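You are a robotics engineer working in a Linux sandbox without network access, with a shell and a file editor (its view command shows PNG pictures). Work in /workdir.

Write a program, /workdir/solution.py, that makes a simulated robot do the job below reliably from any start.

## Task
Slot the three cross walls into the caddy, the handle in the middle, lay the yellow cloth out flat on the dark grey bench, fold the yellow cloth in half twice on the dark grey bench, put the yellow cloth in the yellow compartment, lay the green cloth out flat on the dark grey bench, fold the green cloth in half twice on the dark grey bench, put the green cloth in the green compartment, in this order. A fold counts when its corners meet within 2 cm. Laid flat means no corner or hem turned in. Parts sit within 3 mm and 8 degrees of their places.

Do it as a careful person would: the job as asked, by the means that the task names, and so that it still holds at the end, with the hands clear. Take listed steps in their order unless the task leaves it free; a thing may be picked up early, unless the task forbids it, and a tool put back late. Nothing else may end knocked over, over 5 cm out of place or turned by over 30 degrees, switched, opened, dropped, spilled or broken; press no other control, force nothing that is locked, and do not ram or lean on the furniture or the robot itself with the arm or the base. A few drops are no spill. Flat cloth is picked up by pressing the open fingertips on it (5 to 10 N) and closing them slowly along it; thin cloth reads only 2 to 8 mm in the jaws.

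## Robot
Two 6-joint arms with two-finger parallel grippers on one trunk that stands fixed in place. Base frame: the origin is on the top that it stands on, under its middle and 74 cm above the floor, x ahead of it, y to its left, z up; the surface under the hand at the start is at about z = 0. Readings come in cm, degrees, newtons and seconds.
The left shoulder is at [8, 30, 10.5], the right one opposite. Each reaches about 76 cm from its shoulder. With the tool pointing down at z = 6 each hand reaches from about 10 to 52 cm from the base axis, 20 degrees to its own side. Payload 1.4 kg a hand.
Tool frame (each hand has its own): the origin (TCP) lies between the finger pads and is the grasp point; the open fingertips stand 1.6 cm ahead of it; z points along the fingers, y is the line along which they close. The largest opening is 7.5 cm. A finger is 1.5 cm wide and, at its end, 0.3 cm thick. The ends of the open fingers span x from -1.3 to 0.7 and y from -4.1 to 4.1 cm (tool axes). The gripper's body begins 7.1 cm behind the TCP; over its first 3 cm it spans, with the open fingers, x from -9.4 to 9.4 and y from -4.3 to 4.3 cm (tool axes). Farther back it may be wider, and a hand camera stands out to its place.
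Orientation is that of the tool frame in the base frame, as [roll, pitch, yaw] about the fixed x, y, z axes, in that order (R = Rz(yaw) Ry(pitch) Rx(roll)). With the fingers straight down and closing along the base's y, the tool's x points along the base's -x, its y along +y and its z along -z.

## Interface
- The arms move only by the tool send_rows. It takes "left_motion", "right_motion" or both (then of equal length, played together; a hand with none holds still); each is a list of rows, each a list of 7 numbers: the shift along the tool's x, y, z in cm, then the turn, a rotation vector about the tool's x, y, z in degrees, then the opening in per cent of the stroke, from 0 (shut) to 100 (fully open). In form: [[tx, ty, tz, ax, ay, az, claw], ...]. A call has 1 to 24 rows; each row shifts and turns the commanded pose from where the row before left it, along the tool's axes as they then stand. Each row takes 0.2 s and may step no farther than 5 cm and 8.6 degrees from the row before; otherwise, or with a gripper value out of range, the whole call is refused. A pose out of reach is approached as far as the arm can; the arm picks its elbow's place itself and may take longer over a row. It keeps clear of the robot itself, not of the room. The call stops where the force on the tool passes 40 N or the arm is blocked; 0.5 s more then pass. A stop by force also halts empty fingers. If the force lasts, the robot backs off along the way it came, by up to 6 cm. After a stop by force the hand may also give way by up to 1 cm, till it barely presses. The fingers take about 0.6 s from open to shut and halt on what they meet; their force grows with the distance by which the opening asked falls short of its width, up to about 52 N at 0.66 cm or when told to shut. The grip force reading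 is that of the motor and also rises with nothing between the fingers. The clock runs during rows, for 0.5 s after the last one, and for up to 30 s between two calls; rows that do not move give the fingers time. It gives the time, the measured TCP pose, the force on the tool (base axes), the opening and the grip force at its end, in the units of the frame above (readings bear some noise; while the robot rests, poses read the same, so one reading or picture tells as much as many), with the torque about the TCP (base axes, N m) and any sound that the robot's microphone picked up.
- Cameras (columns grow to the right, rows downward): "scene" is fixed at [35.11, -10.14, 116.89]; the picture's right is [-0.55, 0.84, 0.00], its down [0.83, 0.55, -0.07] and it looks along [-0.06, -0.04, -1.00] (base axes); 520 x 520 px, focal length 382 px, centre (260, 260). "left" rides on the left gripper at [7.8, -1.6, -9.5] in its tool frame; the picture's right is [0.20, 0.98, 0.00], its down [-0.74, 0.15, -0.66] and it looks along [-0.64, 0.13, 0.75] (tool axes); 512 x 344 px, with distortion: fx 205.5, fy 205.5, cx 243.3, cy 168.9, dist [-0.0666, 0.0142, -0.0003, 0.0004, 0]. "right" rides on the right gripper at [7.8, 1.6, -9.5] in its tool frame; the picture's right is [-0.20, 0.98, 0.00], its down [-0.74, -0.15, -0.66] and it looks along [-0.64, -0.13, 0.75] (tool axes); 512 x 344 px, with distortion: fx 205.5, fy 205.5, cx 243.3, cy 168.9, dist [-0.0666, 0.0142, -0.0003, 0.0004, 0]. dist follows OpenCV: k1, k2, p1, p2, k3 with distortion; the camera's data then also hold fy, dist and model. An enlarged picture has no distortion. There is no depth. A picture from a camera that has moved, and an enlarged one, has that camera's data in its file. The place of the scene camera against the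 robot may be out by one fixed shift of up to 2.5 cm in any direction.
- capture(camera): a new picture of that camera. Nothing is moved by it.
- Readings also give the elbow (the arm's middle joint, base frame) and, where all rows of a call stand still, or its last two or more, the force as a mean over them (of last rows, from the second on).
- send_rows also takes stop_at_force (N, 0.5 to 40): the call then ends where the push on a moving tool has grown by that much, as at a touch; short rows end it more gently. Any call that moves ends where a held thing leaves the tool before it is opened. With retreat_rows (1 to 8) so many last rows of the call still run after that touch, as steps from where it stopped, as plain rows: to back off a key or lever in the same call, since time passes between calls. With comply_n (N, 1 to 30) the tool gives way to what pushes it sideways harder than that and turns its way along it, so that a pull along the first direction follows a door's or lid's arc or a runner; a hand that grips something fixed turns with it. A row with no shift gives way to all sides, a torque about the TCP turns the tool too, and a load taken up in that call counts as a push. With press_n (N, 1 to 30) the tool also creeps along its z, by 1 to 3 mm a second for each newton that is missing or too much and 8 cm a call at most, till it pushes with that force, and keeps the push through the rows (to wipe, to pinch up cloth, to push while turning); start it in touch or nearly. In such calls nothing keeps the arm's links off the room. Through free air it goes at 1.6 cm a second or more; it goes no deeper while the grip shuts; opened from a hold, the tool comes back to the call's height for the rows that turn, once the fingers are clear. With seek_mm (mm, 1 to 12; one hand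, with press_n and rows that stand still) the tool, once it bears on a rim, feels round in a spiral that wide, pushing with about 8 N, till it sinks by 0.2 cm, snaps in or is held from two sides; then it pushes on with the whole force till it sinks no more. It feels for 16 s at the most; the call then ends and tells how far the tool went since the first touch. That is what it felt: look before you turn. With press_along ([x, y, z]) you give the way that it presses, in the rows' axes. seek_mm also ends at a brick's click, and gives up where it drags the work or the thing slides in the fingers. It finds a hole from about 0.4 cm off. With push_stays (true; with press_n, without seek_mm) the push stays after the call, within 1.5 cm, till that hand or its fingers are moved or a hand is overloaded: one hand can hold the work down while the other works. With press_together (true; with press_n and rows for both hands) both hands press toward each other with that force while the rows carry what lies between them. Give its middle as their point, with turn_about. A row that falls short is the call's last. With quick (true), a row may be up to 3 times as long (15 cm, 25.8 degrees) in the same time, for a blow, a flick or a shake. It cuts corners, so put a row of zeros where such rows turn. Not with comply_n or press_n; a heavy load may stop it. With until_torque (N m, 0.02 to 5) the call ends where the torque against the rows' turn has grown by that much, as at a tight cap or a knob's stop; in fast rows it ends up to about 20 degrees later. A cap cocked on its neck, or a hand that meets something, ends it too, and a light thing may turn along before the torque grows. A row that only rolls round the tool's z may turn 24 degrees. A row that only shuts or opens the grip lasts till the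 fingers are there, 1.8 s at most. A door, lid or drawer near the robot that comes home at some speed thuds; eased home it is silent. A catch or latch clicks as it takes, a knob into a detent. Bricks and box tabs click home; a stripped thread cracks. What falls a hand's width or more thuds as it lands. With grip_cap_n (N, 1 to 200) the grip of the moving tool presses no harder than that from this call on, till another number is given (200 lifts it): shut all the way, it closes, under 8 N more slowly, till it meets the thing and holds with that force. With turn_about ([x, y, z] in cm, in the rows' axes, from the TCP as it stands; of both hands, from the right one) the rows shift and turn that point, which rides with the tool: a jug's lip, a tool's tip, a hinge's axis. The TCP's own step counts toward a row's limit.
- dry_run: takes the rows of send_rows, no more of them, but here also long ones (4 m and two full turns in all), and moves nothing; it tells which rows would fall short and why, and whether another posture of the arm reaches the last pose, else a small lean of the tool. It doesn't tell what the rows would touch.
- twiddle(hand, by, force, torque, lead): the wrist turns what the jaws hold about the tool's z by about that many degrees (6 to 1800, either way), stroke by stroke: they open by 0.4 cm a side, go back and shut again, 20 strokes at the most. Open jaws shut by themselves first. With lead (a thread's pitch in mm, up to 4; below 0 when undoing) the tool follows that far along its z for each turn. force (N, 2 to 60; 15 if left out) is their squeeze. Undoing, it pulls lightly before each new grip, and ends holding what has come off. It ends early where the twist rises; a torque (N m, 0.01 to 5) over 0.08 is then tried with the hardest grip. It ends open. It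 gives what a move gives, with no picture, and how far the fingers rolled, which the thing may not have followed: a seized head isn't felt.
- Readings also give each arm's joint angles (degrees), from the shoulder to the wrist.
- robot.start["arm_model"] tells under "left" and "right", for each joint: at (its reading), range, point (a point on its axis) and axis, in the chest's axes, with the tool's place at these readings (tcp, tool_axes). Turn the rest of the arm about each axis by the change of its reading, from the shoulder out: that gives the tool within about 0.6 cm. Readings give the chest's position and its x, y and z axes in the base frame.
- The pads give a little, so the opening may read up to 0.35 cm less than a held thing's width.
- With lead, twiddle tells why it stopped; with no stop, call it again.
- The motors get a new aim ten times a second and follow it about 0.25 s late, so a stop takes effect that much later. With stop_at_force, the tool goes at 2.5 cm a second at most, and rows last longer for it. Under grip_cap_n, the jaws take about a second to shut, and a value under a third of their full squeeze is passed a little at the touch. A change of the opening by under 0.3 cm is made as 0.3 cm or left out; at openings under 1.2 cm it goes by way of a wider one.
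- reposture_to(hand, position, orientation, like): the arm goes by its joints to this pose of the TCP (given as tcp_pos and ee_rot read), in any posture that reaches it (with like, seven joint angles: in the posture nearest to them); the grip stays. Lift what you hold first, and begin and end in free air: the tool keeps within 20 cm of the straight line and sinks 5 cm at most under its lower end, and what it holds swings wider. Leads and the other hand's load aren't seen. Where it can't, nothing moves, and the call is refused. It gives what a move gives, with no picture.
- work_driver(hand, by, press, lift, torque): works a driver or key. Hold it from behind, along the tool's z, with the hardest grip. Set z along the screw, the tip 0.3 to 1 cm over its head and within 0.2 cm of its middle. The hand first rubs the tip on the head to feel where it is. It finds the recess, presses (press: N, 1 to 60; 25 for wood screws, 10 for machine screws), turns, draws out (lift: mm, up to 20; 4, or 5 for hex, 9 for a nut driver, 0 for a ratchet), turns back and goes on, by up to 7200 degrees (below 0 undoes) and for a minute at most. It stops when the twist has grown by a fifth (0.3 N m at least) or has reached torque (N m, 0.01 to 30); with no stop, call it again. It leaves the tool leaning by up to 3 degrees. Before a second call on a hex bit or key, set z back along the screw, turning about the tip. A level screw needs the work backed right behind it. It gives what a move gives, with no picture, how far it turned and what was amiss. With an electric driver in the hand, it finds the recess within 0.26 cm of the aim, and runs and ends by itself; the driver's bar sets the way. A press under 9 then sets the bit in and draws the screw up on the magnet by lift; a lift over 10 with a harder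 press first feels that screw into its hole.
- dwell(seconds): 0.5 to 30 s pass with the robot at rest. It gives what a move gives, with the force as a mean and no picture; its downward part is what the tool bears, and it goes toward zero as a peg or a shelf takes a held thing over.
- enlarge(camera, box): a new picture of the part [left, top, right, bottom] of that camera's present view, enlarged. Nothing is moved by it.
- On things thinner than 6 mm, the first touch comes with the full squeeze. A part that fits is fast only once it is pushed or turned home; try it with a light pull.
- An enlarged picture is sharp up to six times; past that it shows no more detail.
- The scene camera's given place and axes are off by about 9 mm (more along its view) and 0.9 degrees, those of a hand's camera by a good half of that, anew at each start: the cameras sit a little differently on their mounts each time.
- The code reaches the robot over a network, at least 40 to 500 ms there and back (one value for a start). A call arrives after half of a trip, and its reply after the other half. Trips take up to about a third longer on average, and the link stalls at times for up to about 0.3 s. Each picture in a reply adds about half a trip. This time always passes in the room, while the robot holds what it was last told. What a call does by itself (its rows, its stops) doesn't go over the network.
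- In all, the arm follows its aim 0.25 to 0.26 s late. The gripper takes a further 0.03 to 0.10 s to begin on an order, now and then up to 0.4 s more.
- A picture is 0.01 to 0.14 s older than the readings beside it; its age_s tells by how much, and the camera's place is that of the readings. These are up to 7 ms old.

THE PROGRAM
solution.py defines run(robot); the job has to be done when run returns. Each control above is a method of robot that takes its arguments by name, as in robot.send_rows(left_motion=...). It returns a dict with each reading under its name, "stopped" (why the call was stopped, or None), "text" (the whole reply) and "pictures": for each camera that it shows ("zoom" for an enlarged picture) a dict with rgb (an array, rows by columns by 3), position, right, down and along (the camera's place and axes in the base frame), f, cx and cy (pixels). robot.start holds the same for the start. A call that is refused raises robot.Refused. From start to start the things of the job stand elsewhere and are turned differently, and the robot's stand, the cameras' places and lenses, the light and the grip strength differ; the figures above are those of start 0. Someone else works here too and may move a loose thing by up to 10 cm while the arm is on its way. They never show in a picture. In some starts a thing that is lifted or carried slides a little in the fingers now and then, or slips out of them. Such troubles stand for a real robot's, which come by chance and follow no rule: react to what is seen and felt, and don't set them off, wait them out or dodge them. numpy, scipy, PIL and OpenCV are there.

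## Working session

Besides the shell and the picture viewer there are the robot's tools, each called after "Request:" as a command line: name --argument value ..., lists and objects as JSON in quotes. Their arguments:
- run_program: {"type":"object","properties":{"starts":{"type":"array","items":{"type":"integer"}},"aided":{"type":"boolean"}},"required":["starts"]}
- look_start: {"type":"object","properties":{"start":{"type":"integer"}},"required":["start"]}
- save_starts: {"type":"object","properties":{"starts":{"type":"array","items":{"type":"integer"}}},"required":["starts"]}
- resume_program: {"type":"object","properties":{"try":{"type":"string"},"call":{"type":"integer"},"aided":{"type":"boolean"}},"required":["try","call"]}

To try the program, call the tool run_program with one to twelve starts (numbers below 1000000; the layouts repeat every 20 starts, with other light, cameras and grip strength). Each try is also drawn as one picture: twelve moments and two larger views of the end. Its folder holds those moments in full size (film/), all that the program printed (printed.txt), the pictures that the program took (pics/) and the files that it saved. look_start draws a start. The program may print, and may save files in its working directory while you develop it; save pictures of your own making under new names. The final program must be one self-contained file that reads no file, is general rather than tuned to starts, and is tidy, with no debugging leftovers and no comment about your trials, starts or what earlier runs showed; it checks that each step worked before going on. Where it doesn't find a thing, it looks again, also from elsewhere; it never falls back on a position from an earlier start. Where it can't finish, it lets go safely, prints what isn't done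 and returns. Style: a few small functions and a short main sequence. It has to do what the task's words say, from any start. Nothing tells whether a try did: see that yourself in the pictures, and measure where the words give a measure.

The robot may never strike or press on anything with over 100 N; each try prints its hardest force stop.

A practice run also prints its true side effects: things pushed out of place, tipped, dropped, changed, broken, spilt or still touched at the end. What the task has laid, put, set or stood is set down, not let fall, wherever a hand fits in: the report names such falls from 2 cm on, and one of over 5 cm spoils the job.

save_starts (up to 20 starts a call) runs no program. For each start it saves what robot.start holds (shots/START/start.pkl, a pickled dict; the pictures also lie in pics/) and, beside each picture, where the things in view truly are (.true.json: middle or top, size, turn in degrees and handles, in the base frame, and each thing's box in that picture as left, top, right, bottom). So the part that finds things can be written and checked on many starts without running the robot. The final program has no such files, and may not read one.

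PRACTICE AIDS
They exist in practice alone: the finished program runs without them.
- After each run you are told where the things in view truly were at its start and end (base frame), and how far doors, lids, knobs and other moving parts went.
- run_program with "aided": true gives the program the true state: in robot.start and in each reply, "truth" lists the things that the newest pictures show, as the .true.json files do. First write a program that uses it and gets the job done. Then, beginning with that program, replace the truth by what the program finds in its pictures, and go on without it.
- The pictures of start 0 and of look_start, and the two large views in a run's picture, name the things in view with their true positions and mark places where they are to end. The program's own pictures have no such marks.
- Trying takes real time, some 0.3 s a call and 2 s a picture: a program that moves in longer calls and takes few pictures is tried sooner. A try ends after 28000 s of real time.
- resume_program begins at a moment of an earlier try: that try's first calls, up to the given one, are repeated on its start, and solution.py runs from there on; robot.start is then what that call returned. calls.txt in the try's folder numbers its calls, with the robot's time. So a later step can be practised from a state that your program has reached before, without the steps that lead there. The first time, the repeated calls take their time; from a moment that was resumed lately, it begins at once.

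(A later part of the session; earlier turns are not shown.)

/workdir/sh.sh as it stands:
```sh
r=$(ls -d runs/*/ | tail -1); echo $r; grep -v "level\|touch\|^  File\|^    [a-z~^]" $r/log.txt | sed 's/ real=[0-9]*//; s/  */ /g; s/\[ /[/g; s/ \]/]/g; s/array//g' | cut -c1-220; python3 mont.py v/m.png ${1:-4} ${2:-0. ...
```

Request:
run_program --starts '[20,21,27,28,31,24,22,25,29,30,34,35]' --aided true

```text
start 20: the program ran to its end; ended at 525 s after 309 calls; force stops 0; side effects: none; picture: runs/058_start20/film.png
truly, at the start (base frame, cm): end wall middle [27.3, -18.4, 2.3], turned 165.0 degrees; handle wall middle [28.1, -15.3, 3.6], turned 165.0 degrees; end wall middle [28.9, -12.2, 2.3], turned 165.0 degrees; yellow cloth middle [43.2, -65.6, 0.0], its own corners [[59.5, -76.8, -2.7], [54.6, -49.3, 0.1], [26.7, -54.8, 0.1], [32.8, -82.3, 0.3]], 100% lying open; yellow compartment top [40.4, 5.5, 0.5], turned 90.0 degrees; green cloth middle [15.8, -65.2, 0.1], its own corners [[25.3, -83.5, 0.1], [33.9, -56.8, 0.1], [7.1, -47.6, 0.1], [-1.6, -74.4, 0.1]], 100% lying open; green compartment top [21.6, 5.5, 0.5], turned 90.0 degrees; wall rest middle [28.1, -15.3, 0.8], turned 75.0 degrees; cloth caddy middle [31.0, 5.5, 2.0], turned 90.0 degrees
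truly, at the end (base frame, cm): end wall middle [49.7, 5.6, 2.3], turned -90.0 degrees; handle wall middle [30.9, 5.6, 3.6], turned -90.0 degrees; end wall middle [12.1, 5.6, 2.3], turned -90.0 degrees; yellow cloth middle [52.2, -55.3, -3.0], its own corners [[56.8, -68.8, -14.3], [56.1, -40.9, -12.3], [40.5, -42.4, 0.1], [42.5, -70.1, 0.5]], 60% lying open; dark grey bench top [18.5, -29.0, 0.0], turned 90.0 degrees; yellow compartment top [40.3, 5.5, 0.5], turned 90.0 degrees; green cloth middle [21.2, 4.5, 1.2], its own corners [[24.8, -3.3, 0.9], [26.0, -3.4, 0.7], [26.3, -3.6, 0.6], [25.7, -1.1, 1.4]], 27% lying open; green compartment top [21.5, 5.6, 0.5], turned 90.0 degrees; cloth caddy middle [30.9, 5.5, 2.0], turned 90.0 degrees; wall rest middle [-9.4, -40.2, 0.8], turned -151.0 degrees; wipes carton middle [-8.0, 24.0, 5.5], turned 86.0 degrees

start 21: the program ran to its end; ended at 214 s after 117 calls; force stops 0; side effects: caddy rest is still touched; picture: runs/058_start21/film.png
truly, at the start (base frame, cm): end wall middle [19.2, -18.5, 2.3], turned 155.0 degrees; handle wall middle [20.5, -15.6, 3.6], turned 155.0 degrees; end wall middle [21.9, -12.7, 2.3], turned 155.0 degrees; yellow cloth middle [38.9, -61.6, 0.0], its own corners [[54.2, -75.4, 0.1], [52.8, -47.3, 0.1], [24.5, -48.3, 0.1], [25.8, -76.4, 0.1]], 100% lying open; dark grey bench top [18.5, -29.0, 0.0], turned 90.0 degrees; yellow compartment top [40.4, 5.5, 0.5], turned 90.0 degrees; green cloth middle [13.1, -65.6, 0.1], its own corners [[29.8, -77.7, 0.1], [25.4, -49.9, 0.2], [-2.7, -53.9, 0.1], [1.7, -81.7, 0.1]], 100% lying open; green compartment top [21.6, 5.5, 0.5], turned 90.0 degrees; wall rest middle [20.5, -15.6, 0.8], turned 65.0 degrees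; cloth caddy middle [31.0, 5.5, 2.0], turned 90.0 degrees
truly, at the end (base frame, cm): end wall middle [49.8, 5.6, 2.3], turned -90.0 degrees; handle wall middle [31.0, 5.5, 3.6], turned -90.0 degrees; end wall middle [12.2, 5.5, 2.3], turned -90.0 degrees; yellow cloth middle [38.9, -61.6, 0.0], its own corners [[54.2, -75.4, 0.1], [52.8, -47.3, 0.1], [24.5, -48.3, 0.1], [25.8, -76.4, 0.1]], 100% lying open; dark grey bench top [18.5, -29.0, 0.0], turned 90.0 degrees; yellow compartment top [40.4, 5.5, 0.5], turned 90.0 degrees; green cloth middle [13.1, -65.6, 0.1], its own corners [[29.8, -77.7, 0.1], [25.4, -49.9, 0.2], [-2.7, -53.9, 0.1], [1.7, -81.7, 0.1]], 100% lying open; green compartment top [21.6, 5.5, 0.5], turned 90.0 degrees; wall rest middle [-9.0, -41.2, 1.7], turned -150.0 degrees; cloth caddy middle [31.0, 5.5, 2.0], turned 90.0 degrees; wipes carton middle [-8.0, 24.0, 5.5], turned 86.0 degrees

start 27: the program ran to its end; ended at 759 s after 449 calls; force stops 0; side effects: none; picture: runs/058_start27/film.png
truly, at the start (base frame, cm): end wall middle [27.3, -17.7, 2.3], turned -145.0 degrees; handle wall middle [25.5, -15.1, 3.6], turned -145.0 degrees; end wall middle [23.7, -12.5, 2.3], turned -145.0 degrees; yellow cloth middle [35.9, -66.9, 0.1], its own corners [[48.9, -82.9, 0.1], [51.8, -54.9, 0.1], [23.7, -51.5, 0.1], [20.8, -79.5, 0.3]], 100% lying open; yellow compartment top [35.4, 5.5, 0.5], turned 90.0 degrees; green cloth middle [10.4, -60.7, 0.1], its own corners [[24.0, -76.2, 0.1], [25.9, -48.1, 0.1], [-2.4, -45.8, 0.1], [-4.2, -73.8, 0.1]], 100% lying open; green compartment top [16.6, 5.5, 0.5], turned 90.0 degrees; wall rest middle [25.5, -15.1, 0.8], turned 125.0 degrees; cloth caddy middle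 [26.0, 5.5, 2.0], turned 90.0 degrees
truly, at the end (base frame, cm): end wall middle [44.7, 5.6, 2.3], turned -90.0 degrees; handle wall middle [25.9, 5.5, 3.6], turned -90.0 degrees; end wall middle [7.1, 5.6, 2.3], turned -90.0 degrees; yellow cloth middle [35.2, 3.8, 1.0], its own corners [[39.5, -3.3, 2.1], [40.9, -3.5, 0.8], [43.2, -3.1, 0.6], [40.8, 0.1, 2.2]], 30% lying open; dark grey bench top [13.5, -29.0, 0.0], turned 90.0 degrees; yellow compartment top [35.3, 5.5, 0.5], turned 90.0 degrees; green cloth middle [15.7, 5.3, 1.1], its own corners [[20.0, -3.0, 0.9], [17.7, -3.1, 0.7], [19.4, -3.5, 0.6], [20.4, -1.6, 2.1]], 27% lying open; green compartment top [16.5, 5.5, 0.5], turned 90.0 degrees; cloth caddy middle [25.9, 5.5, 2.0], turned 90.0 degrees; wall rest middle [-9.6, -40.3, 0.8], turned 30.0 degrees

start 28: the program ran to its end; ended at 697 s after 456 calls; force stops 0; side effects: none; picture: runs/058_start28/film.png
truly, at the start (base frame, cm): end wall middle [22.8, -17.9, 2.3], turned -157.0 degrees; handle wall middle [21.5, -15.0, 3.6], turned -157.0 degrees; end wall middle [20.3, -12.0, 2.3], turned -157.0 degrees; yellow cloth middle [38.1, -58.9, 0.0], its own corners [[50.6, -75.3, 0.1], [53.5, -47.5, -2.2], [26.4, -43.1, 0.1], [22.6, -71.0, 0.1]], 100% lying open; dark grey bench top [13.5, -29.0, 0.0], turned 90.0 degrees; yellow compartment top [35.4, 5.5, 0.5], turned 90.0 degrees; green cloth middle [11.3, -68.4, 0.1], its own corners [[24.4, -84.3, 0.1], [27.2, -56.3, 0.1], [-1.0, -53.1, 0.1], [-3.7, -81.1, 0.1]], 100% lying open; green compartment top [16.6, 5.5, 0.5], turned 90.0 degrees; wall rest middle [21.5, -15.0, 0.8], turned 113.0 degrees; cloth caddy middle [26.0, 5.5, 2.0], turned 90.0 degrees
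truly, at the end (base frame, cm): end wall middle [7.2, 5.5, 2.3], turned -90.0 degrees; handle wall middle [26.0, 5.4, 3.6], turned -90.0 degrees; end wall middle [44.7, 5.4, 2.3], turned -90.0 degrees; yellow cloth middle [35.2, 5.6, 1.1], its own corners [[40.7, -0.7, 0.8], [41.4, -2.0, 0.7], [41.8, -2.4, 0.6], [41.4, 1.4, 0.8]], 28% lying open; dark grey bench top [13.5, -29.0, 0.0], turned 90.0 degrees; yellow compartment top [35.4, 5.4, 0.5], turned 90.0 degrees; green cloth middle [15.8, 5.4, 1.1], its own corners [[21.3, -0.5, 1.6], [21.1, -3.1, 0.8], [21.6, -3.4, 0.6], [20.3, 2.3, 3.1]], 28% lying open; green compartment top [16.6, 5.5, 0.5], turned 90.0 degrees; cloth caddy middle [26.0, 5.5, 2.0], turned 90.0 degrees; wall rest middle [-9.1, -40.2, 0.8], turned 30.0 degrees

start 31: the program ran to its end; ended at 319 s after 187 calls; force stops 0; side effects: caddy divider is still touched; picture: runs/058_start31/film.png
truly, at the start (base frame, cm): end wall middle [31.4, -20.7, 2.3], turned 176.0 degrees; handle wall middle [31.6, -17.5, 3.6], turned 176.0 degrees; end wall middle [31.8, -14.3, 2.3], turned 176.0 degrees; yellow cloth middle [44.3, -66.8, 0.0], its own corners [[59.3, -79.3, -3.2], [57.0, -51.4, 0.1], [28.8, -54.8, 0.1], [32.7, -82.7, 0.1]], 100% lying open; yellow compartment top [40.4, 5.5, 0.5], turned 90.0 degrees; green cloth middle [16.2, -71.2, 0.1], its own corners [[34.1, -81.5, 0.3], [26.8, -54.3, 0.1], [-0.8, -61.3, 0.1], [6.6, -88.4, 0.1]], 100% lying open; green compartment top [21.6, 5.5, 0.5], turned 90.0 degrees; wall rest middle [31.6, -17.5, 0.8], turned 86.0 degrees; cloth caddy middle [31.0, 5.5, 2.0], turned 90.0 degrees
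truly, at the end (base frame, cm): end wall middle [31.4, -20.7, 2.3], turned 176.0 degrees; handle wall middle [33.8, 4.3, 11.2], turned -90.0 degrees; end wall middle [31.8, -14.3, 2.3], turned 176.0 degrees; yellow cloth middle [44.3, -66.8, 0.0], its own corners [[59.3, -79.3, -3.2], [57.0, -51.4, 0.1], [28.8, -54.8, 0.1], [32.7, -82.7, 0.1]], 100% lying open; dark grey bench top [18.5, -29.0, 0.0], turned 90.0 degrees; yellow compartment top [40.4, 5.5, 0.5], turned 90.0 degrees; green cloth middle [16.2, -71.2, 0.1], its own corners [[34.1, -81.5, 0.3], [26.8, -54.3, 0.1], [-0.8, -61.3, 0.1], [6.6, -88.4, 0.1]], 100% lying open; green compartment top [21.6, 5.5, 0.5], turned 90.0 degrees; cloth caddy middle [31.0, 5.5, 2.0], turned 90.0 degrees; wall rest middle [31.6, -17.5, 0.8], turned 86.0 degrees; wipes carton middle [-8.0, 24.0, 5.5], turned 86.0 degrees

start 24: the program ran to its end; ended at 697 s after 422 calls; force stops 0; side effects: none; picture: runs/058_start24/film.png
truly, at the start (base frame, cm): end wall middle [25.0, -26.5, 2.3], turned -143.0 degrees; handle wall middle [23.1, -24.0, 3.6], turned -143.0 degrees; end wall middle [21.2, -21.4, 2.3], turned -143.0 degrees; yellow cloth middle [36.0, -59.9, 0.1], its own corners [[51.4, -73.6, 0.1], [49.8, -45.5, 0.1], [21.4, -46.7, 0.1], [23.1, -74.8, 0.3]], 100% lying open; dark grey bench top [13.5, -29.0, 0.0], turned 90.0 degrees; yellow compartment top [35.4, 5.5, 0.5], turned 90.0 degrees; green cloth middle [8.8, -65.7, 0.1], its own corners [[23.9, -79.7, 0.1], [22.9, -51.7, 0.2], [-5.5, -52.2, 0.1], [-4.4, -80.3, 0.1]], 100% lying open; green compartment top [16.6, 5.5, 0.5], turned 90.0 degrees; wall rest middle [23.1, -24.0, 0.8], turned 127.0 degrees; cloth caddy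 middle [26.0, 5.5, 2.0], turned 90.0 degrees
truly, at the end (base frame, cm): end wall middle [44.8, 5.5, 2.3], turned -90.0 degrees; handle wall middle [26.0, 5.6, 3.6], turned -90.0 degrees; end wall middle [7.2, 5.6, 2.3], turned -90.0 degrees; yellow cloth middle [35.7, 5.6, 1.0], its own corners [[42.0, -0.7, 1.5], [42.7, -0.5, 0.7], [42.7, -1.5, 0.6], [42.5, 3.3, 1.7]], 29% lying open; dark grey bench top [13.5, -29.0, 0.0], turned 90.0 degrees; yellow compartment top [35.4, 5.5, 0.5], turned 90.0 degrees; green cloth middle [16.8, 4.9, 1.1], its own corners [[23.4, -2.2, 1.4], [23.8, -1.0, 0.7], [24.0, -1.0, 0.6], [23.2, 0.4, 1.3]], 25% lying open; green compartment top [16.6, 5.5, 0.5], turned 90.0 degrees; cloth caddy middle [26.0, 5.5, 2.0], turned 90.0 degrees; wall rest middle [-10.0, -40.3, 0.8], turned 30.0 degrees; wipes carton middle [-13.0, 24.0, 5.5], turned 86.0 degrees

start 22: the program ran to its end; ended at 838 s after 447 calls; force stops 0; side effects: none; picture: runs/058_start22/film.png
truly, at the start (base frame, cm): end wall middle [29.9, -26.4, 2.3], turned 157.0 degrees; handle wall middle [31.1, -23.4, 3.6], turned 157.0 degrees; end wall middle [32.3, -20.5, 2.3], turned 157.0 degrees; yellow cloth middle [36.7, -59.3, 0.1], its own corners [[49.9, -75.1, 0.1], [52.5, -47.1, 0.1], [24.3, -44.0, 0.1], [21.7, -72.0, 0.3]], 100% lying open; dark grey bench top [13.5, -29.0, 0.0], turned 90.0 degrees; yellow compartment top [35.4, 5.5, 0.5], turned 90.0 degrees; green cloth middle [6.9, -61.0, 0.0], its own corners [[19.7, -77.2, 0.1], [23.0, -49.2, 0.1], [-5.1, -45.4, 0.1], [-8.4, -73.4, 0.1]], 100% lying open; green compartment top [16.6, 5.5, 0.5], turned 90.0 degrees; wall rest middle [31.1, -23.4, 0.8], turned 67.0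 degrees; cloth caddy middle [26.0, 5.5, 2.0], turned 90.0 degrees
truly, at the end (base frame, cm): end wall middle [44.7, 5.4, 2.3], turned -90.0 degrees; handle wall middle [25.9, 5.4, 3.6], turned -90.0 degrees; end wall middle [7.1, 5.5, 2.3], turned -91.0 degrees; yellow cloth middle [34.6, 5.8, 1.2], its own corners [[38.9, -1.4, 1.6], [41.1, -0.8, 1.0], [41.4, -2.3, 0.6], [39.9, 2.2, 2.7]], 28% lying open; dark grey bench top [13.5, -29.0, 0.0], turned 90.0 degrees; yellow compartment top [35.3, 5.4, 0.5], turned 90.0 degrees; green cloth middle [17.0, 5.9, 1.2], its own corners [[23.2, -0.6, 1.4], [24.2, -0.9, 0.8], [24.6, -0.8, 0.6], [19.3, 0.9, 2.2]], 28% lying open; green compartment top [16.5, 5.5, 0.5], turned 90.0 degrees; cloth caddy middle [25.9, 5.4, 2.0], turned 90.0 degrees; wall rest middle [-9.2, -40.3, 0.8], turned -150.0 degrees; wipes carton middle [-13.0, 24.0, 5.5], turned 86.0 degrees

start 25: the program ran to its end; ended at 723 s after 442 calls; force stops 0; side effects: none; picture: runs/058_start25/film.png
truly, at the start (base frame, cm): end wall middle [32.7, -21.4, 2.3], turned -143.0 degrees; handle wall middle [30.7, -18.9, 3.6], turned -143.0 degrees; end wall middle [28.8, -16.3, 2.3], turned -143.0 degrees; yellow cloth middle [34.2, -58.8, 0.0], its own corners [[49.8, -72.3, 0.1], [47.8, -44.3, 0.1], [19.5, -45.8, 0.1], [21.5, -73.8, 0.1]], 100% lying open; dark grey bench top [13.5, -29.0, 0.0], turned 90.0 degrees; yellow compartment top [35.4, 5.5, 0.5], turned 90.0 degrees; green cloth middle [7.6, -63.2, 0.1], its own corners [[24.2, -75.3, 0.1], [19.9, -47.5, 0.2], [-8.2, -51.5, 0.1], [-3.8, -79.3, 0.1]], 100% lying open; green compartment top [16.6, 5.5, 0.5], turned 90.0 degrees; wall rest middle [30.7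, -18.9, 0.8], turned 127.0 degrees; cloth caddy middle [26.0, 5.5, 2.0], turned 90.0 degrees
truly, at the end (base frame, cm): end wall middle [44.7, 5.6, 2.3], turned -90.0 degrees; handle wall middle [25.9, 5.5, 3.6], turned -90.0 degrees; end wall middle [7.1, 5.5, 2.3], turned -90.0 degrees; yellow cloth middle [35.7, 5.9, 1.0], its own corners [[42.5, -0.7, 1.0], [41.6, -1.2, 0.6], [41.8, -1.1, 0.6], [40.9, -0.1, 1.5]], 26% lying open; dark grey bench top [13.5, -29.0, 0.0], turned 90.0 degrees; yellow compartment top [35.3, 5.5, 0.5], turned 90.0 degrees; green cloth middle [16.8, 5.8, 1.3], its own corners [[23.4, 1.7, 0.6], [22.4, -3.2, 1.0], [23.0, -3.4, 0.6], [23.2, 2.9, 0.8]], 29% lying open; green compartment top [16.5, 5.5, 0.5], turned 90.0 degrees; cloth caddy middle [25.9, 5.5, 2.0], turned 90.0 degrees; wall rest middle [-9.6, -39.8, 0.8], turned 30.0 degrees; wipes carton middle [-13.0, 24.0, 5.5], turned 86.0 degrees

start 29: the program ran to its end; ended at 188 s after 105 calls; force stops 0; side effects: none; picture: runs/058_start29/film.png
truly, at the start (base frame, cm): end wall middle [23.6, -17.8, 2.3], turned -176.0 degrees; handle wall middle [23.4, -14.6, 3.6], turned -176.0 degrees; end wall middle [23.2, -11.4, 2.3], turned -176.0 degrees; yellow cloth middle [38.0, -60.6, 0.0], its own corners [[48.3, -78.5, 0.1], [53.4, -51.4, -3.7], [28.5, -43.4, 0.1], [21.0, -70.5, 0.1]], 100% lying open; dark grey bench top [13.5, -29.0, 0.0], turned 90.0 degrees; yellow compartment top [35.4, 5.5, 0.5], turned 90.0 degrees; green cloth middle [13.1, -61.0, 0.1], its own corners [[27.7, -75.6, 0.1], [27.8, -47.5, 0.2], [-0.6, -46.9, 0.1], [-0.7, -75.0, 0.1]], 100% lying open; green compartment top [16.6, 5.5, 0.5], turned 90.0 degrees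; wall rest middle [23.4, -14.6, 0.8], turned 94.0 degrees; cloth caddy middle [26.0, 5.5, 2.0], turned 90.0 degrees
truly, at the end (base frame, cm): end wall middle [44.6, 5.4, 2.3], turned -90.0 degrees; handle wall middle [25.9, 5.5, 3.6], turned -90.0 degrees; end wall middle [7.1, 5.5, 2.3], turned -90.0 degrees; yellow cloth middle [38.0, -60.6, 0.0], its own corners [[48.3, -78.5, 0.1], [53.4, -51.4, -3.7], [28.5, -43.4, 0.1], [21.0, -70.5, 0.1]], 100% lying open; dark grey bench top [13.5, -29.0, 0.0], turned 90.0 degrees; yellow compartment top [35.3, 5.4, 0.5], turned 90.0 degrees; green cloth middle [13.1, -61.0, 0.1], its own corners [[27.7, -75.6, 0.1], [27.8, -47.5, 0.2], [-0.6, -46.9, 0.1], [-0.7, -75.0, 0.1]], 100% lying open; green compartment top [16.5, 5.5, 0.5], turned 90.0 degrees; wall rest middle [23.7, -14.1, 0.8], turned 94.0 degrees; cloth caddy middle [25.9, 5.5, 2.0], turned 90.0 degrees; wipes carton middle [-13.0, 24.0, 5.5], turned 86.0 degrees

start 30: the program ran to its end; ended at 357 s after 214 calls; force stops 0; side effects: caddy end0 is still touched; picture: runs/058_start30/film.png
truly, at the start (base frame, cm): end wall middle [29.4, -23.1, 2.3], turned 174.0 degrees; handle wall middle [29.7, -19.9, 3.6], turned 174.0 degrees; end wall middle [30.1, -16.8, 2.3], turned 174.0 degrees; yellow cloth middle [39.0, -66.0, 0.0], its own corners [[52.2, -81.9, 0.1], [53.2, -54.0, -3.0], [26.7, -50.7, 0.1], [24.0, -78.7, 0.3]], 100% lying open; dark grey bench top [13.5, -29.0, 0.0], turned 90.0 degrees; yellow compartment top [35.4, 5.5, 0.5], turned 90.0 degrees; green cloth middle [12.1, -60.5, 0.1], its own corners [[24.0, -77.3, 0.2], [28.8, -49.6, 0.1], [1.0, -44.3, 0.1], [-3.8, -72.0, 0.1]], 100% lying open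; green compartment top [16.6, 5.5, 0.5], turned 90.0 degrees; wall rest middle [29.7, -19.9, 0.8], turned 84.0 degrees; cloth caddy middle [26.0, 5.5, 2.0], turned 90.0 degrees
truly, at the end (base frame, cm): end wall middle [42.0, 4.3, 9.7], turned -90.0 degrees; handle wall middle [26.1, 5.6, 3.6], turned -89.0 degrees; end wall middle [30.1, -16.7, 2.3], turned 173.0 degrees; yellow cloth middle [39.0, -66.0, 0.0], its own corners [[52.2, -81.9, 0.1], [53.2, -54.0, -3.0], [26.7, -50.7, 0.1], [24.0, -78.7, 0.3]], 100% lying open; yellow compartment top [35.5, 5.8, 0.5], turned 90.0 degrees; green cloth middle [12.1, -60.5, 0.1], its own corners [[24.0, -77.3, 0.2], [28.8, -49.6, 0.1], [1.0, -44.3, 0.1], [-3.8, -72.0, 0.1]], 100% lying open; green compartment top [16.7, 5.6, 0.5], turned 90.0 degrees; cloth caddy middle [26.1, 5.7, 2.0], turned 90.0 degrees; wall rest middle [29.7, -19.8, 0.8], turned 83.0 degrees; wipes carton middle [-13.0, 24.0, 5.5], turned 86.0 degrees

start 34: the program ran to its end; ended at 233 s after 114 calls; force stops 0; side effects: caddy rest is still touched; picture: runs/058_start34/film.png
truly, at the start (base frame, cm): end wall middle [27.7, -18.9, 2.3], turned -152.0 degrees; handle wall middle [26.2, -16.1, 3.6], turned -152.0 degrees; end wall middle [24.7, -13.3, 2.3], turned -152.0 degrees; yellow cloth middle [38.1, -68.7, 0.0], its own corners [[53.0, -83.0, -0.1], [52.4, -54.8, 0.1], [24.0, -55.0, 0.1], [24.7, -83.1, 0.3]], 100% lying open; dark grey bench top [13.5, -29.0, 0.0], turned 90.0 degrees; yellow compartment top [35.4, 5.5, 0.5], turned 90.0 degrees; green cloth middle [13.0, -62.0, 0.1], its own corners [[28.6, -75.5, 0.1], [26.6, -47.4, 0.1], [-1.8, -49.0, 0.1], [0.3, -77.1, 0.1]], 100% lying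 open; green compartment top [16.6, 5.5, 0.5], turned 90.0 degrees; wall rest middle [26.2, -16.1, 0.8], turned 118.0 degrees; cloth caddy middle [26.0, 5.5, 2.0], turned 90.0 degrees
truly, at the end (base frame, cm): end wall middle [44.7, 5.6, 2.3], turned -90.0 degrees; handle wall middle [25.9, 5.6, 3.6], turned -90.0 degrees; end wall middle [7.1, 5.5, 2.3], turned -90.0 degrees; yellow cloth middle [38.1, -68.7, 0.0], its own corners [[53.0, -83.0, -0.1], [52.4, -54.8, 0.1], [24.0, -55.0, 0.1], [24.7, -83.1, 0.3]], 100% lying open; dark grey bench top [13.5, -29.0, 0.0], turned 90.0 degrees; yellow compartment top [35.3, 5.5, 0.5], turned 90.0 degrees; green cloth middle [13.0, -62.0, 0.1], its own corners [[28.6, -75.5, 0.1], [26.6, -47.4, 0.1], [-1.8, -49.0, 0.1], [0.3, -77.1, 0.1]], 100% lying open; green compartment top [16.5, 5.5, 0.5], turned 90.0 degrees; wall rest middle [-9.5, -40.9, 0.8], turned 29.0 degrees; cloth caddy middle [25.9, 5.5, 2.0], turned 90.0 degrees

start 35: the program ran to its end; ended at 322 s after 188 calls; force stops 0; side effects: caddy end0 is still touched; picture: runs/058_start35/film.png
truly, at the start (base frame, cm): end wall middle [33.8, -19.9, 2.3], turned -171.0 degrees; handle wall middle [33.3, -16.8, 3.6], turned -171.0 degrees; end wall middle [32.8, -13.6, 2.3], turned -171.0 degrees; yellow cloth middle [41.2, -69.5, 0.1], its own corners [[56.9, -82.9, 0.1], [54.7, -54.8, 0.1], [26.4, -56.6, 0.1], [28.6, -84.6, 0.3]], 100% lying open; dark grey bench top [18.5, -29.0, 0.0], turned 90.0 degrees; yellow compartment top [40.4, 5.5, 0.5], turned 90.0 degrees; green cloth middle [10.8, -62.6, 0.0], its own corners [[18.2, -81.9, 0.1], [29.6, -56.2, 0.1], [3.9, -44.2, 0.1], [-7.5, -70.0, 0.1]], 100% lying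 open; green compartment top [21.6, 5.5, 0.5], turned 90.0 degrees; wall rest middle [33.3, -16.8, 0.8], turned 99.0 degrees; cloth caddy middle [31.0, 5.5, 2.0], turned 90.0 degrees
truly, at the end (base frame, cm): end wall middle [46.7, 3.5, 8.7], turned -90.0 degrees; handle wall middle [31.0, 5.5, 3.6], turned -90.0 degrees; end wall middle [32.8, -13.5, 2.3], turned -171.0 degrees; yellow cloth middle [41.2, -69.5, 0.1], its own corners [[56.9, -82.9, 0.1], [54.7, -54.8, 0.1], [26.4, -56.6, 0.1], [28.6, -84.6, 0.3]], 100% lying open; yellow compartment top [40.4, 5.5, 0.5], turned 90.0 degrees; green cloth middle [10.8, -62.6, 0.0], its own corners [[18.2, -81.9, 0.1], [29.6, -56.2, 0.1], [3.9, -44.2, 0.1], [-7.5, -70.0, 0.1]], 100% lying open; green compartment top [21.6, 5.5, 0.5], turned 90.0 degrees; cloth caddy middle [31.0, 5.5, 2.0], turned 90.0 degrees; wall rest middle [33.3, -16.7, 0.8], turned 99.0 degrees
```

```bash
cd /workdir; for s in 21 29 34; do echo "=== $s"; sed -n '/## rest/,$p' runs/058_start$s/log.txt | cut -c1-220 | head -40; done
```

```text
=== 21
## rest call 107 t=188.5
== move rest [ 16.34 -13.37   0.75] [-0.    0.   -7.86] -> [ -7.6  -44.86   0.75] [-0.    0.   17.53]
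   locate share 0.47 moved [0.5  0.95 0.14] [-0.01 -0.03 -0.33]
  before grip r t=196.4 c=112 real=261 tip=[ 17.02 -12.2    0.77] d=[ 0.17  0.19 -0.12] dR=[ 0.3 -0.1  0.2] F=[-1.2 -2.9 -1. ] w=3.63
  gripped r t=198.1 c=113 real=263 tip=[ 17.   -12.18   0.79] d=[ 0.15  0.21 -0.1 ] dR=[ 0.5 -0.   0.2] F=[-0.7 -0.9 -0.1] w=1.52
   STOP 116 stopped in row 11 (right hand): the arm was blocked; the commanded pose is now the measured one
Traceback (most recent call last):
  File "solution.py", line 1481, in run
    move_rest(cell,A(-10,-40.7,0))
    ~~~~~~~~~^^^^^^^^^^^^^^^^^^^^^
  File "solution.py", line 1033, in move_rest
    arm.move(*arm.route(*raised(end, 1), 3.3), step=2, spin=4)
    ~~~~~~~~^^^^^^^^^^^^^^^^^^^^^^^^^^^^^^^^^^^^^^^^^^^^^^^^^^
  File "solution.py", line 246, in move
    drive({self: stops}, **how)
    ~~~~~^^^^^^^^^^^^^^^^^^^^^^
  File "solution.py", line 293, in drive
    send({arm: arm.rows(paths[arm][1:]) for arm in plans}, **options)
    ~~~~^^^^^^^^^^^^^^^^^^^^^^^^^^^^^^^^^^^^^^^^^^^^^^^^^^^^^^^^^^^^^
  File "solution.py", line 273, in send
    raise (Slipped if 'left the tool' in why else Stopped)(why)
<run_path>.Stopped: stopped in row 11 (right hand): the arm was blocked; the commanded pose is now the measured one

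=== 29
## rest call 97 t=175.9
== move rest [ 18.35 -14.91   0.75] [ -0.   0. -44.] -> [ -7.6  -44.86   0.75] [-0.    0.   17.53]
   locate share 0.30 moved [0.1  0.26 0.23] [ 0.04 -0.03 -0.14]
  before grip r t=183.4 c=102 real=263 tip=[ 18.52 -14.54   0.71] d=[ 0.07  0.1  -0.27] dR=[0.2 0.2 0. ] F=[-0.7 -1.3 -1.2] w=3.62
  gripped r t=185.6 c=103 real=264 tip=[ 18.52 -14.47   0.73] d=[ 0.08  0.17 -0.25] dR=[0.4 0.2 0. ] F=[-0.3 -1.7 -0.8] w=1.54
   STOP 104 stopped in row 5 (right hand): the held thing left the tool; the commanded pose is now the measured one
Traceback (most recent call last):
  File "solution.py", line 1481, in run
    move_rest(cell,A(-10,-40.7,0))
    ~~~~~~~~~^^^^^^^^^^^^^^^^^^^^^
  File "solution.py", line 1033, in move_rest
    arm.move(*arm.route(*raised(end, 1), 3.3), step=2, spin=4)
    ~~~~~~~~^^^^^^^^^^^^^^^^^^^^^^^^^^^^^^^^^^^^^^^^^^^^^^^^^^
  File "solution.py", line 246, in move
    drive({self: stops}, **how)
    ~~~~~^^^^^^^^^^^^^^^^^^^^^^
  File "solution.py", line 293, in drive
    send({arm: arm.rows(paths[arm][1:]) for arm in plans}, **options)
    ~~~~^^^^^^^^^^^^^^^^^^^^^^^^^^^^^^^^^^^^^^^^^^^^^^^^^^^^^^^^^^^^^
  File "solution.py", line 273, in send
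    raise (Slipped if 'left the tool' in why else Stopped)(why)
<run_path>.Slipped: stopped in row 5 (right hand): the held thing left the tool; the commanded pose is now the measured one

=== 34
## rest call 103 t=203.8
== move rest [ 31.15 -13.65   0.75] [-0.    0.   94.55] -> [ -7.6  -44.86   0.75] [-0.    0.   17.53]
   locate share 0.38 moved [ 0.08 -0.3   0.19] [-0.02  0.05 -0.28]
  before grip r t=217.2 c=109 real=270 tip=[ 31.36 -14.04   0.72] d=[ 0.12 -0.07 -0.22] dR=[ 0.1 -0.   0. ] F=[-2.9 -0.7 -0.3] w=3.53
  gripped r t=219.4 c=110 real=272 tip=[ 31.4  -14.     0.76] d=[ 0.15 -0.03 -0.18] dR=[ 0.2 -0.1  0.2] F=[-2.8 -0.7 -0.3] w=1.5
   STOP 113 stopped in row 1 (right hand): the held thing left the tool; the commanded pose is now the measured one
Traceback (most recent call last):
  File "solution.py", line 1481, in run
    move_rest(cell,A(-10,-40.7,0))
    ~~~~~~~~~^^^^^^^^^^^^^^^^^^^^^
  File "solution.py", line 1034, in move_rest
    arm.move(raised(end, -.1), step=.8)
    ~~~~~~~~^^^^^^^^^^^^^^^^^^^^^^^^^^^
  File "solution.py", line 246, in move
    drive({self: stops}, **how)
    ~~~~~^^^^^^^^^^^^^^^^^^^^^^
  File "solution.py", line 293, in drive
    send({arm: arm.rows(paths[arm][1:]) for arm in plans}, **options)
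    ~~~~^^^^^^^^^^^^^^^^^^^^^^^^^^^^^^^^^^^^^^^^^^^^^^^^^^^^^^^^^^^^^
  File "solution.py", line 273, in send
    raise (Slipped if 'left the tool' in why else Stopped)(why)
<run_path>.Slipped: stopped in row 1 (right hand): the held thing left the tool; the commanded pose is now the measured one
```

```bash
cd /workdir && for s in 31 30 35; do echo "=== $s"; tac runs/058_start$s/log.txt | sed '/^## wall/q' | tac | grep -v '^    tilt' | cut -c1-200 | head -34; done
```

```text
=== 31
## wall0 call 14 t=28.6
== slot 0 place 0 grasp [0.  0.  3.7] lean 18
   locate share 0.38 moved [ 0.41 -0.23 -0.04] [-0.04  0.12  0.03]
  before grip r t=38.8 c=19 real=67 tip=[ 33.15 -17.47   4.13] d=[ 0.34 -0.   -0.03] dR=[-0.1 -0.6  0.1] F=[-2.5 -1.8 -0.6] w=2.62
  gripped r t=40.2 c=20 real=68 tip=[ 33.18 -17.48   4.15] d=[ 0.37 -0.02 -0.01] dR=[-0.1 -0.7 -0.1] F=[-1.6 -1.2  0.2] w=0.42
   watch share 0.27 [-0.41  0.08 -0.91] [0.76 1.   0.41]
   watch share 0.42 [-0.46  0.24 -0.85] [0.8  1.07 0.28]
   shares 0.37 0.37 0.37 moved [-0.13 -0.   -0.08] [-0.    0.93 -0.03]
   locate share 0.55 moved [-0.24  0.15  0.26] [ 0.25 -0.02  0.03]
  align off [0.96 0.26 2.28] true [ 0.1 -0.8  6.5] yaw -1 tilt 3 z [6.6, 13.7] caddy [31.0, 5.5] 90.0
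   locate share 0.54 moved [-0.29  0.13  0.26] [0.3  0.06 0.01]
   shares 0.42 0.41 0.49 moved [-0.82  0.01  0.09] [ 0.   -0.07  0.02]
  align off [0.77 0.17 0.08] true [-0.4 -0.6  4.7] yaw 0 tilt 0 z [5.2, 11.5] caddy [31.0, 5.5] 90.0
   locate share 0.54 moved [-0.24  0.1   0.28] [0.28 0.02 0.04]
  align off [0.07 0.19 0.2 ] true [-0.3  0.2  4.5] yaw -1 tilt 0 z [4.9, 11.3] caddy [31.0, 5.5] 90.0
  mouth r t=66.7 c=38 real=117 tip=[31.44  6.5   6.86] d=[-0.05 -0.16  0.38] dR=[0.2 0.1 0.4] F=[2.9 4.7 2.8] w=0.42
  half down r t=70.2 c=39 real=121 tip=[31.47  6.73  6.26] d=[-0.02  0.06  0.89] dR=[ 0.4 -0.4 -0.3] F=[2.3 3.9 7.1] w=0.44
   shares 0.46 0.46 0.51 moved [ 0.01 -0.    0.1 ] [ 0.    2.99 -0.  ]
  half off [0.12 0.   2.34] [ 0.11 -0.    1.88] true [-0.2  0.2  1.9] yaw -1 tilt 3 z [1.8, 9.2] caddy [31.0, 5.5] 90.0
   locate share 0.53 moved [-0.23  0.08  0.2 ] [ 0.29  0.12 -0.13]
  stuck drift 0.01 true [-0.1  0.2  1.6] yaw 0 tilt 3 z [1.6, 8.9] caddy [31.0, 5.5] 90.0
   shares 0.38 0.38 0.47 moved [-0.27  0.   -0.1 ] [ 0.    4.1  -0.04]
   locate share 0.52 moved [-0.1  -0.    0.17] [ 0.18  0.05 -0.35]
  align off [0.23 0.06 1.75] true [-0.3  0.   5.9] yaw -1 tilt 4 z [5.8, 13.2] caddy [31.0, 5.5] 90.0
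   locate share 0.55 moved [ 0.01 -0.03  0.21] [ 0.23 -0.04 -0.38]
   shares 0.43 0.43 0.48 moved [ 0.23 -0.    0.25] [-0.   -0.5  -0.04]
  align off [0.26 0.07 0.26] true [-0.1  0.2  4.8] yaw -1 tilt 1 z [5.2, 11.5] caddy [31.0, 5.5] 90.0
   locate share 0.52 moved [-0.09 -0.04  0.19] [ 0.22  0.1  -0.3 ]
  align off [0.01 0.09 0.13] true [-0.1 -0.1  4.7] yaw -1 tilt 0 z [5.2, 11.5] caddy [31.0, 5.5] 90.0
  mouth r t=84.8 c=53 real=150 tip=[31.51  6.52  6.69] d=[-0.14  0.19  0.39] dR=[ 0.7  0.3 -0.1] F=[0.4 2.6 7.1] w=0.44
  half down r t=88.3 c=54 real=153 tip=[31.56  6.69  6.19] d=[-0.09  0.36  0.99] dR=[ 1.2 -0.3 -0.3] F=[2.1 3.2 6.3] w=0.44
   shares 0.43 0.44 0.56 moved [-0.86  0.    0.13] [-0.    9.57  0.02]
  half off [0.52 0.01 3.43] [-0.41  0.    1.99] true [-0.2  0.   2.1] yaw -1 tilt 9 z [1.0, 10.3] caddy [31.0, 5.5] 90.0
   locate share 0.52 moved [-0.1   0.03  0.18] [ 0.32  0.02 -0.23]
=== 30
## wall1 call 45 t=79.4
== slot 1 place -3.2 grasp [0.  0.  1.8] lean 27
   locate share 0.63 moved [ 0.98 -0.17  0.04] [ 0.02 -0.07 -0.75]
  before grip r t=88.3 c=50 real=143 tip=[ 30.61 -23.25   2.39] d=[0.36 0.1  0.05] dR=[ 0.2 -0.7 -0. ] F=[-1.  -1.6  0.8] w=2.65
  gripped r t=89.7 c=51 real=144 tip=[ 30.62 -23.34   2.39] d=[0.37 0.01 0.05] dR=[-0.1 -0.7 -0.2] F=[ 0.9 -1.5  1.2] w=0.41
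   watch share 0.57 [ 0.03  0.34 -0.22] [ 0.38 -0.15  0.31]
   watch share 0.45 [-0.08  0.28 -0.25] [ 0.39 -0.14  0.1 ]
   shares 0.45 0.45 0.47 moved [-1.64  0.   -0.23] [ 0.    1.52 -0.06]
   locate share 0.66 moved [0.08 0.35 0.04] [ 0.11 -0.   -0.05]
  align off [2.31 0.12 2.39] true [-0.1  -1.9   6.65] yaw -1 tilt 2 z [6.7, 11.0] caddy [26.0, 5.5] 90.0
   locate share 0.65 moved [0.25 0.14 0.21] [ 0.19 -0.09 -0.34]
   shares 0.39 0.40 0.46 moved [ 0.27 -0.    0.1 ] [ 0.   -0.14 -0.  ]
  align off [0.32 0.32 0.21] true [-0.3   0.3   4.35] yaw 0 tilt 1 z [4.8, 8.5] caddy [26.0, 5.5] 90.0
   locate share 0.60 moved [0.15 0.16 0.16] [ 0.12 -0.22 -0.49]
  align off [0.25 0.45 0.74] true [0.3  0.1  5.25] yaw 0 tilt 1 z [5.6, 9.4] caddy [26.0, 5.5] 90.0
   locate share 0.71 moved [0.06 0.18 0.03] [ 0.22 -0.01 -0.22]
  align off [0.32 0.13 0.3 ] true [-0.   -0.4   4.35] yaw -1 tilt 1 z [4.8, 8.5] caddy [26.0, 5.5] 90.0
   locate share 0.65 moved [ 0.1   0.14 -0.02] [ 0.13  0.07 -0.28]
  align off [0.16 0.13 0.34] true [-0.2  -0.2   4.85] yaw 0 tilt 0 z [5.3, 8.9] caddy [26.0, 5.5] 90.0
  mouth r t=123.0 c=77 real=187 tip=[44.61  6.18  5.73] d=[-0.22 -0.63  1.3 ] dR=[-0.6  0.2 -0.7] F=[3.8 4.7 4.9] w=0.41
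  half down r t=126.4 c=78 real=191 tip=[45.18  7.48  5.05] d=[0.35 0.66 1.72] dR=[ 2.1 -1.4  0.3] F=[3.7 2.4 5.4] w=0.41
   locate share 0.62 moved [0.05 0.36 0.07] [0.2  0.03 0.4 ]
  stuck drift -0.28 true [0.3  0.2  2.45] yaw 0 tilt 1 z [3.0, 6.5] caddy [26.1, 5.7] 90.0
   shares 0.34 0.42 0.50 moved [-0.72 -0.   -0.06] [ 0.  2. -0.]
  levelling
  levelled r t=134.2 c=83 real=200 tip=[41.89  5.24  4.76] d=[ 0.17 -0.22 -0.14] dR=[-0.3 -0.2 -0.4] F=[4.2 3.3 0.7] w=0.49
   shares 0.47 0.48 0.49 moved [-2.15 -0.    0.15] [0.   8.87 0.  ]
  levelling
  levelled r t=141.3 c=87 real=209 tip=[41.86  5.28  4.55] d=[ 0.14 -0.18 -0.35] dR=[-0.6  0.2 -0.5] F=[6.  4.  0.8] w=0.49
   shares 0.48 0.48 0.50 moved [-2.21 -0.    0.22] [-0.   10.17  0.  ]
  levelling
  levelled r t=147.6 c=91 real=217 tip=[41.82  5.3   4.49] d=[ 0.1  -0.15 -0.41] dR=[-0.7  0.2 -0.5] F=[6.1 3.8 1.4] w=0.46
   shares 0.48 0.48 0.51 moved [-2.2  -0.    0.24] [ 0.   10.47 -0.  ]
  levelling
=== 35
## wall1 call 39 t=68.0
== slot 1 place -3.2 grasp [0.  0.  1.8] lean 45
   locate share 0.58 moved [1.25 0.04 0.1 ] [-0.02 -0.31 -1.23]
  before grip r t=76.2 c=44 real=124 tip=[ 36.02 -19.57   2.75] d=[0.43 0.26 0.34] dR=[ 0.6 -1.1  0.2] F=[ 0.6 -0.3  1.1] w=2.62
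  gripped r t=77.3 c=45 real=125 tip=[ 36.   -19.54   2.74] d=[0.41 0.29 0.33] dR=[ 0.6 -1.   0.4] F=[ 1.  -0.1 -0.6] w=0.39
   watch share 0.71 [0.08 0.09 0.19] [0.02 0.14 1.  ]
   watch share 0.63 [0.03 0.07 0.21] [-0.07  0.09  0.84]
   shares 0.66 0.65 0.34 moved [-1.52 -0.01  1.19] [0.   0.5  0.03]
  levelling
  levelled r t=93.6 c=53 real=149 tip=[47.47  5.51  5.45] d=[ 0.24 -0.11  0.55] dR=[ 0.3 -0.7 -0.2] F=[1.9 0.4 1.8] w=0.48
   shares 0.61 0.61 0.50 moved [-2.24 -0.01 -0.42] [-0.    6.55  0.08]
  levelling
  levelled r t=100.1 c=57 real=157 tip=[47.45  5.49  5.08] d=[ 0.21 -0.13  0.18] dR=[ 0.1 -0.5 -0.5] F=[ 0.1 -0.3  1.1] w=0.48
   shares 0.63 0.63 0.47 moved [-2.33 -0.01 -0.27] [-0.01  8.91  0.09]
  levelling
  levelled r t=106.7 c=61 real=165 tip=[47.44  5.55  5.11] d=[ 0.2  -0.07  0.21] dR=[ 0.2 -0.6 -0.4] F=[ 0.3 -0.3  0.7] w=0.48
   shares 0.60 0.60 0.51 moved [-2.24 -0.   -0.33] [-0.    9.04  0.01]
  levelling
  levelled r t=113.3 c=65 real=172 tip=[47.34  5.51  5.04] d=[ 0.11 -0.11  0.14] dR=[-0.  -0.4 -0.4] F=[2.6 0.7 1.7] w=0.48
   shares 0.65 0.66 0.47 moved [-2.2  -0.   -0.36] [-0.    9.12  0.02]
  levelling
  levelled r t=119.8 c=69 real=180 tip=[47.38  5.57  5.19] d=[ 0.15 -0.05  0.29] dR=[ 0.1 -0.5 -0.5] F=[2.7 1.2 1.1] w=0.48
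   shares 0.64 0.64 0.49 moved [-2.18 -0.   -0.34] [-0.    9.13  0.  ]
  levelling
  levelled r t=125.9 c=73 real=187 tip=[47.39  5.51  5.15] d=[ 0.15 -0.11  0.25] dR=[-0.  -0.5 -0.5] F=[2.6 1.1 1. ] w=0.48
   shares 0.59 0.58 0.49 moved [-2.17 -0.   -0.3 ] [ 0.   9.2 -0. ]
  levelling
  levelled r t=132.2 c=77 real=194 tip=[47.31  5.5   5.05] d=[ 0.08 -0.12  0.15] dR=[-0.1 -0.4 -0.4] F=[2.  0.6 1.1] w=0.48
   shares 0.59 0.59 0.48 moved [-2.18 -0.   -0.29] [0.   9.22 0.01]
  levelling
  levelled r t=138.4 c=81 real=201 tip=[47.31  5.55  5.19] d=[ 0.08 -0.07  0.29] dR=[-0.1 -0.5 -0.5] F=[1.6 1.4 0.8] w=0.48
   shares 0.62 0.62 0.50 moved [-2.18 -0.   -0.3 ] [-0.   9.1  0. ]
  levelling
  levelled r t=144.8 c=85 real=209 tip=[47.27  5.54  4.89] d=[ 0.04 -0.08 -0.01] dR=[-0.1 -0.5 -0.5] F=[2.9 1.6 1.2] w=0.48
```

```bash
cd /workdir && for s in 20 21 22 24 25 27 28 29 30 31 34 35; do echo "=== $s"; sed '/## rest/q' runs/058_start$s/log.txt | grep -E '^==|stuck|levelling|RETRY|STOP|sunk|SHIFT' | sed -E 's/ caddy \[.*//; s/ z \[.*//' | cut -c1-130 | uniq -c | head -24; done
```

```text
=== 20
      1 == slot 0 place 0 grasp [0.  0.  3.7] lean 15
      1   sunk -0.14 0.06 [ 0.13  0.   -0.04] true [0.  0.1 0. ] yaw 0 tilt 0
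      1 == slot 1 place -3.2 grasp [0.  0.  1.8] lean 45
      1    SHIFT wall rest [ 28.1 -15.3  75. ] [ 28.3 -14.6  75. ] call 53
      1   sunk 0.02 0.13 [0.2  0.   0.07] true [0.   0.1  0.05] yaw 0 tilt 0
      1 == slot -1 place 3.2 grasp [0.  0.  1.8] lean 3
      1   sunk -0.04 0.16 [0.06 0.   0.06] true [0.   0.1  0.05] yaw 0 tilt 0
=== 21
      1 == slot 0 place 0 grasp [0.  0.  3.7] lean 15
      1   sunk 1.00 0.21 [-0.27  0.    0.61] true [ 0.  -0.4  0.5] yaw 0 tilt 3
      1   sunk -0.25 0.21 [ 0.24  0.   -0.02] true [0. 0. 0.] yaw 0 tilt 0
      1 == slot 1 place -3.2 grasp [0.  0.  1.8] lean 45
      1    SHIFT wall rest [ 20.5 -15.6  65. ] [ 20.8 -15.   65. ] call 59
      1   sunk 0.01 0.12 [ 0.16 -0.    0.07] true [-0.    0.1   0.05] yaw 0 tilt 0
      1 == slot -1 place 3.2 grasp [0.  0.  1.8] lean 3
      1   sunk -0.04 0.13 [0.04 0.   0.04] true [0.   0.   0.05] yaw 0 tilt 0
=== 22
      1 == slot 0 place 0 grasp [0.  0.  3.7] lean 9
      1   sunk 0.00 0.10 [-0.01  0.    0.05] true [ 0.  -0.1  0. ] yaw 0 tilt 0
      1 == slot 1 place -3.2 grasp [0.  0.  1.8] lean 27
      1   sunk 0.08 0.12 [0.1 0.  0.1] true [0.   0.   0.05] yaw 0 tilt 0
      1 == slot -1 place 3.2 grasp [0.  0.  1.8] lean 3
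      1   sunk 0.07 0.08 [-0.04  0.    0.07] true [0.   0.1  0.05] yaw -1 tilt 0
=== 24
      1 == slot 0 place 0 grasp [0.  0.  3.7] lean 6
      1   sunk -0.01 0.07 [0.09 0.01 0.03] true [0.  0.1 0. ] yaw 0 tilt 0
      1 == move rest [ 27.63 -21.09   0.75] [  -0.     0.  -104.5] -> [ 33.68 -16.56   0.75] [  -0.      0.   -104.09]
      1    SHIFT wall rest [ 23.1 -24.  127. ] [ 29.2 -19.2 130. ] call 49
      1 == slot 1 place -3.2 grasp [0.  0.  1.8] lean 33
      1   sunk 0.06 0.10 [0.1  0.   0.08] true [-0.    0.    0.05] yaw 0 tilt 0
      1 == slot -1 place 3.2 grasp [0.  0.  1.8] lean 6
      1    SHIFT wall rest [ 29.2 -19.2 130. ] [ 29.5 -19.6 130. ] call 86
      1   sunk 0.06 0.12 [0.16 0.   0.09] true [0.   0.1  0.05] yaw 0 tilt 0
=== 25
      1 == slot 0 place 0 grasp [0.  0.  3.7] lean 9
      1   sunk -0.01 0.08 [0.07 0.   0.04] true [0. 0. 0.] yaw 0 tilt 0
      1 == slot 1 place -3.2 grasp [0.  0.  1.8] lean 27
      1   sunk 0.05 0.15 [0.1 0.  0.1] true [0.   0.1  0.05] yaw 0 tilt 0
      1 == slot -1 place 3.2 grasp [0.  0.  1.8] lean 3
      1   sunk 0.01 0.14 [-0.01  0.    0.07] true [0.   0.   0.05] yaw 0 tilt 0
=== 27
      1 == slot 0 place 0 grasp [0.  0.  3.7] lean 12
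      1   sunk 0.00 0.08 [-0.01  0.    0.04] true [0. 0. 0.] yaw 0 tilt 0
      1 == slot 1 place -3.2 grasp [0.  0.  1.8] lean 27
      1   stuck drift -0.35 true [0.5  0.1  2.45] yaw 0 tilt 2
      1   sunk 0.09 0.11 [0.04 0.   0.1 ] true [0.   0.1  0.05] yaw 0 tilt 0
      1 == slot -1 place 3.2 grasp [0.  0.  1.8] lean 3
      1   sunk 0.04 0.10 [0.16 0.   0.07] true [0.   0.1  0.05] yaw 0 tilt 0
=== 28
      1 == slot 0 place 0 grasp [0.  0.  3.7] lean 12
      1   sunk 0.00 0.08 [-0.05  0.    0.04] true [ 0.  -0.1  0. ] yaw 0 tilt 0
      1 == slot 1 place 3.2 grasp [0.  0.  1.8] lean 27
      1   stuck drift -0.16 true [0.2  0.1  2.25] yaw -1 tilt 1
      1   sunk 0.07 0.12 [0.05 0.01 0.09] true [-0.1  -0.1   0.05] yaw 0 tilt 0
      1 == slot -1 place -3.2 grasp [0.  0.  1.8] lean 3
      1   sunk 0.00 0.14 [0.06 0.   0.07] true [0.   0.   0.05] yaw 0 tilt 0
=== 29
      1 == slot 0 place 0 grasp [0.  0.  3.7] lean 12
      1   sunk 0.05 0.09 [0.03 0.   0.07] true [0. 0. 0.] yaw 0 tilt 0
      1 == slot 1 place -3.2 grasp [0.  0.  1.8] lean 27
      1   sunk 0.07 0.12 [-0.04  0.    0.1 ] true [-0.1  -0.1   0.05] yaw 0 tilt 0
      1 == slot -1 place 3.2 grasp [0.  0.  1.8] lean 3
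      1   sunk -0.02 0.13 [-0.    0.    0.06] true [0.   0.   0.05] yaw 0 tilt 0
=== 30
      1 == slot 0 place 0 grasp [0.  0.  3.7] lean 9
      1   sunk -0.02 0.13 [-0.06  0.    0.05] true [ 0.  -0.1  0. ] yaw 0 tilt 0
      1 == slot 1 place -3.2 grasp [0.  0.  1.8] lean 27
      1   stuck drift -0.28 true [0.3  0.2  2.45] yaw 0 tilt 1
      8   levelling
      1 RETRY seat_wall Trouble('a wall does not go down in its slot')
      9   levelling
      1 RETRY seat_wall Trouble('a wall does not go down in its slot')
      9   levelling
=== 31
      1 == slot 0 place 0 grasp [0.  0.  3.7] lean 18
      1   stuck drift 0.01 true [-0.1  0.2  1.6] yaw 0 tilt 3
      1   stuck drift 0.04 true [-0.2  0.   2. ] yaw -1 tilt 9
      7   levelling
      1 RETRY seat_wall Trouble('a wall does not go down in its slot')
      9   levelling
      1 RETRY seat_wall Trouble('a wall does not go down in its slot')
      9   levelling
=== 34
      1 == slot 0 place 0 grasp [0.  0.  3.7] lean 12
      1   sunk -0.06 0.12 [0.11 0.   0.03] true [0.  0.1 0. ] yaw 0 tilt 0
      1 == slot 1 place -3.2 grasp [0.  0.  1.8] lean 30
      1   sunk 0.08 0.08 [0.06 0.   0.08] true [0.   0.1  0.05] yaw 0 tilt 0
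      1 == slot -1 place 3.2 grasp [0.  0.  1.8] lean 6
      1   sunk -0.03 0.27 [-0.01  0.    0.12] true [0.   0.   0.05] yaw 0 tilt 0
=== 35
      1 == slot 0 place 0 grasp [0.  0.  3.7] lean 18
      1   sunk -0.05 0.09 [ 0.1  -0.    0.02] true [0. 0. 0.] yaw 0 tilt 0
      1 == slot 1 place -3.2 grasp [0.  0.  1.8] lean 45
      9   levelling
      1 RETRY seat_wall Trouble('a wall does not go down in its slot')
      9   levelling
      1 RETRY seat_wall Trouble('a wall does not go down in its slot')
      9   levelling
```

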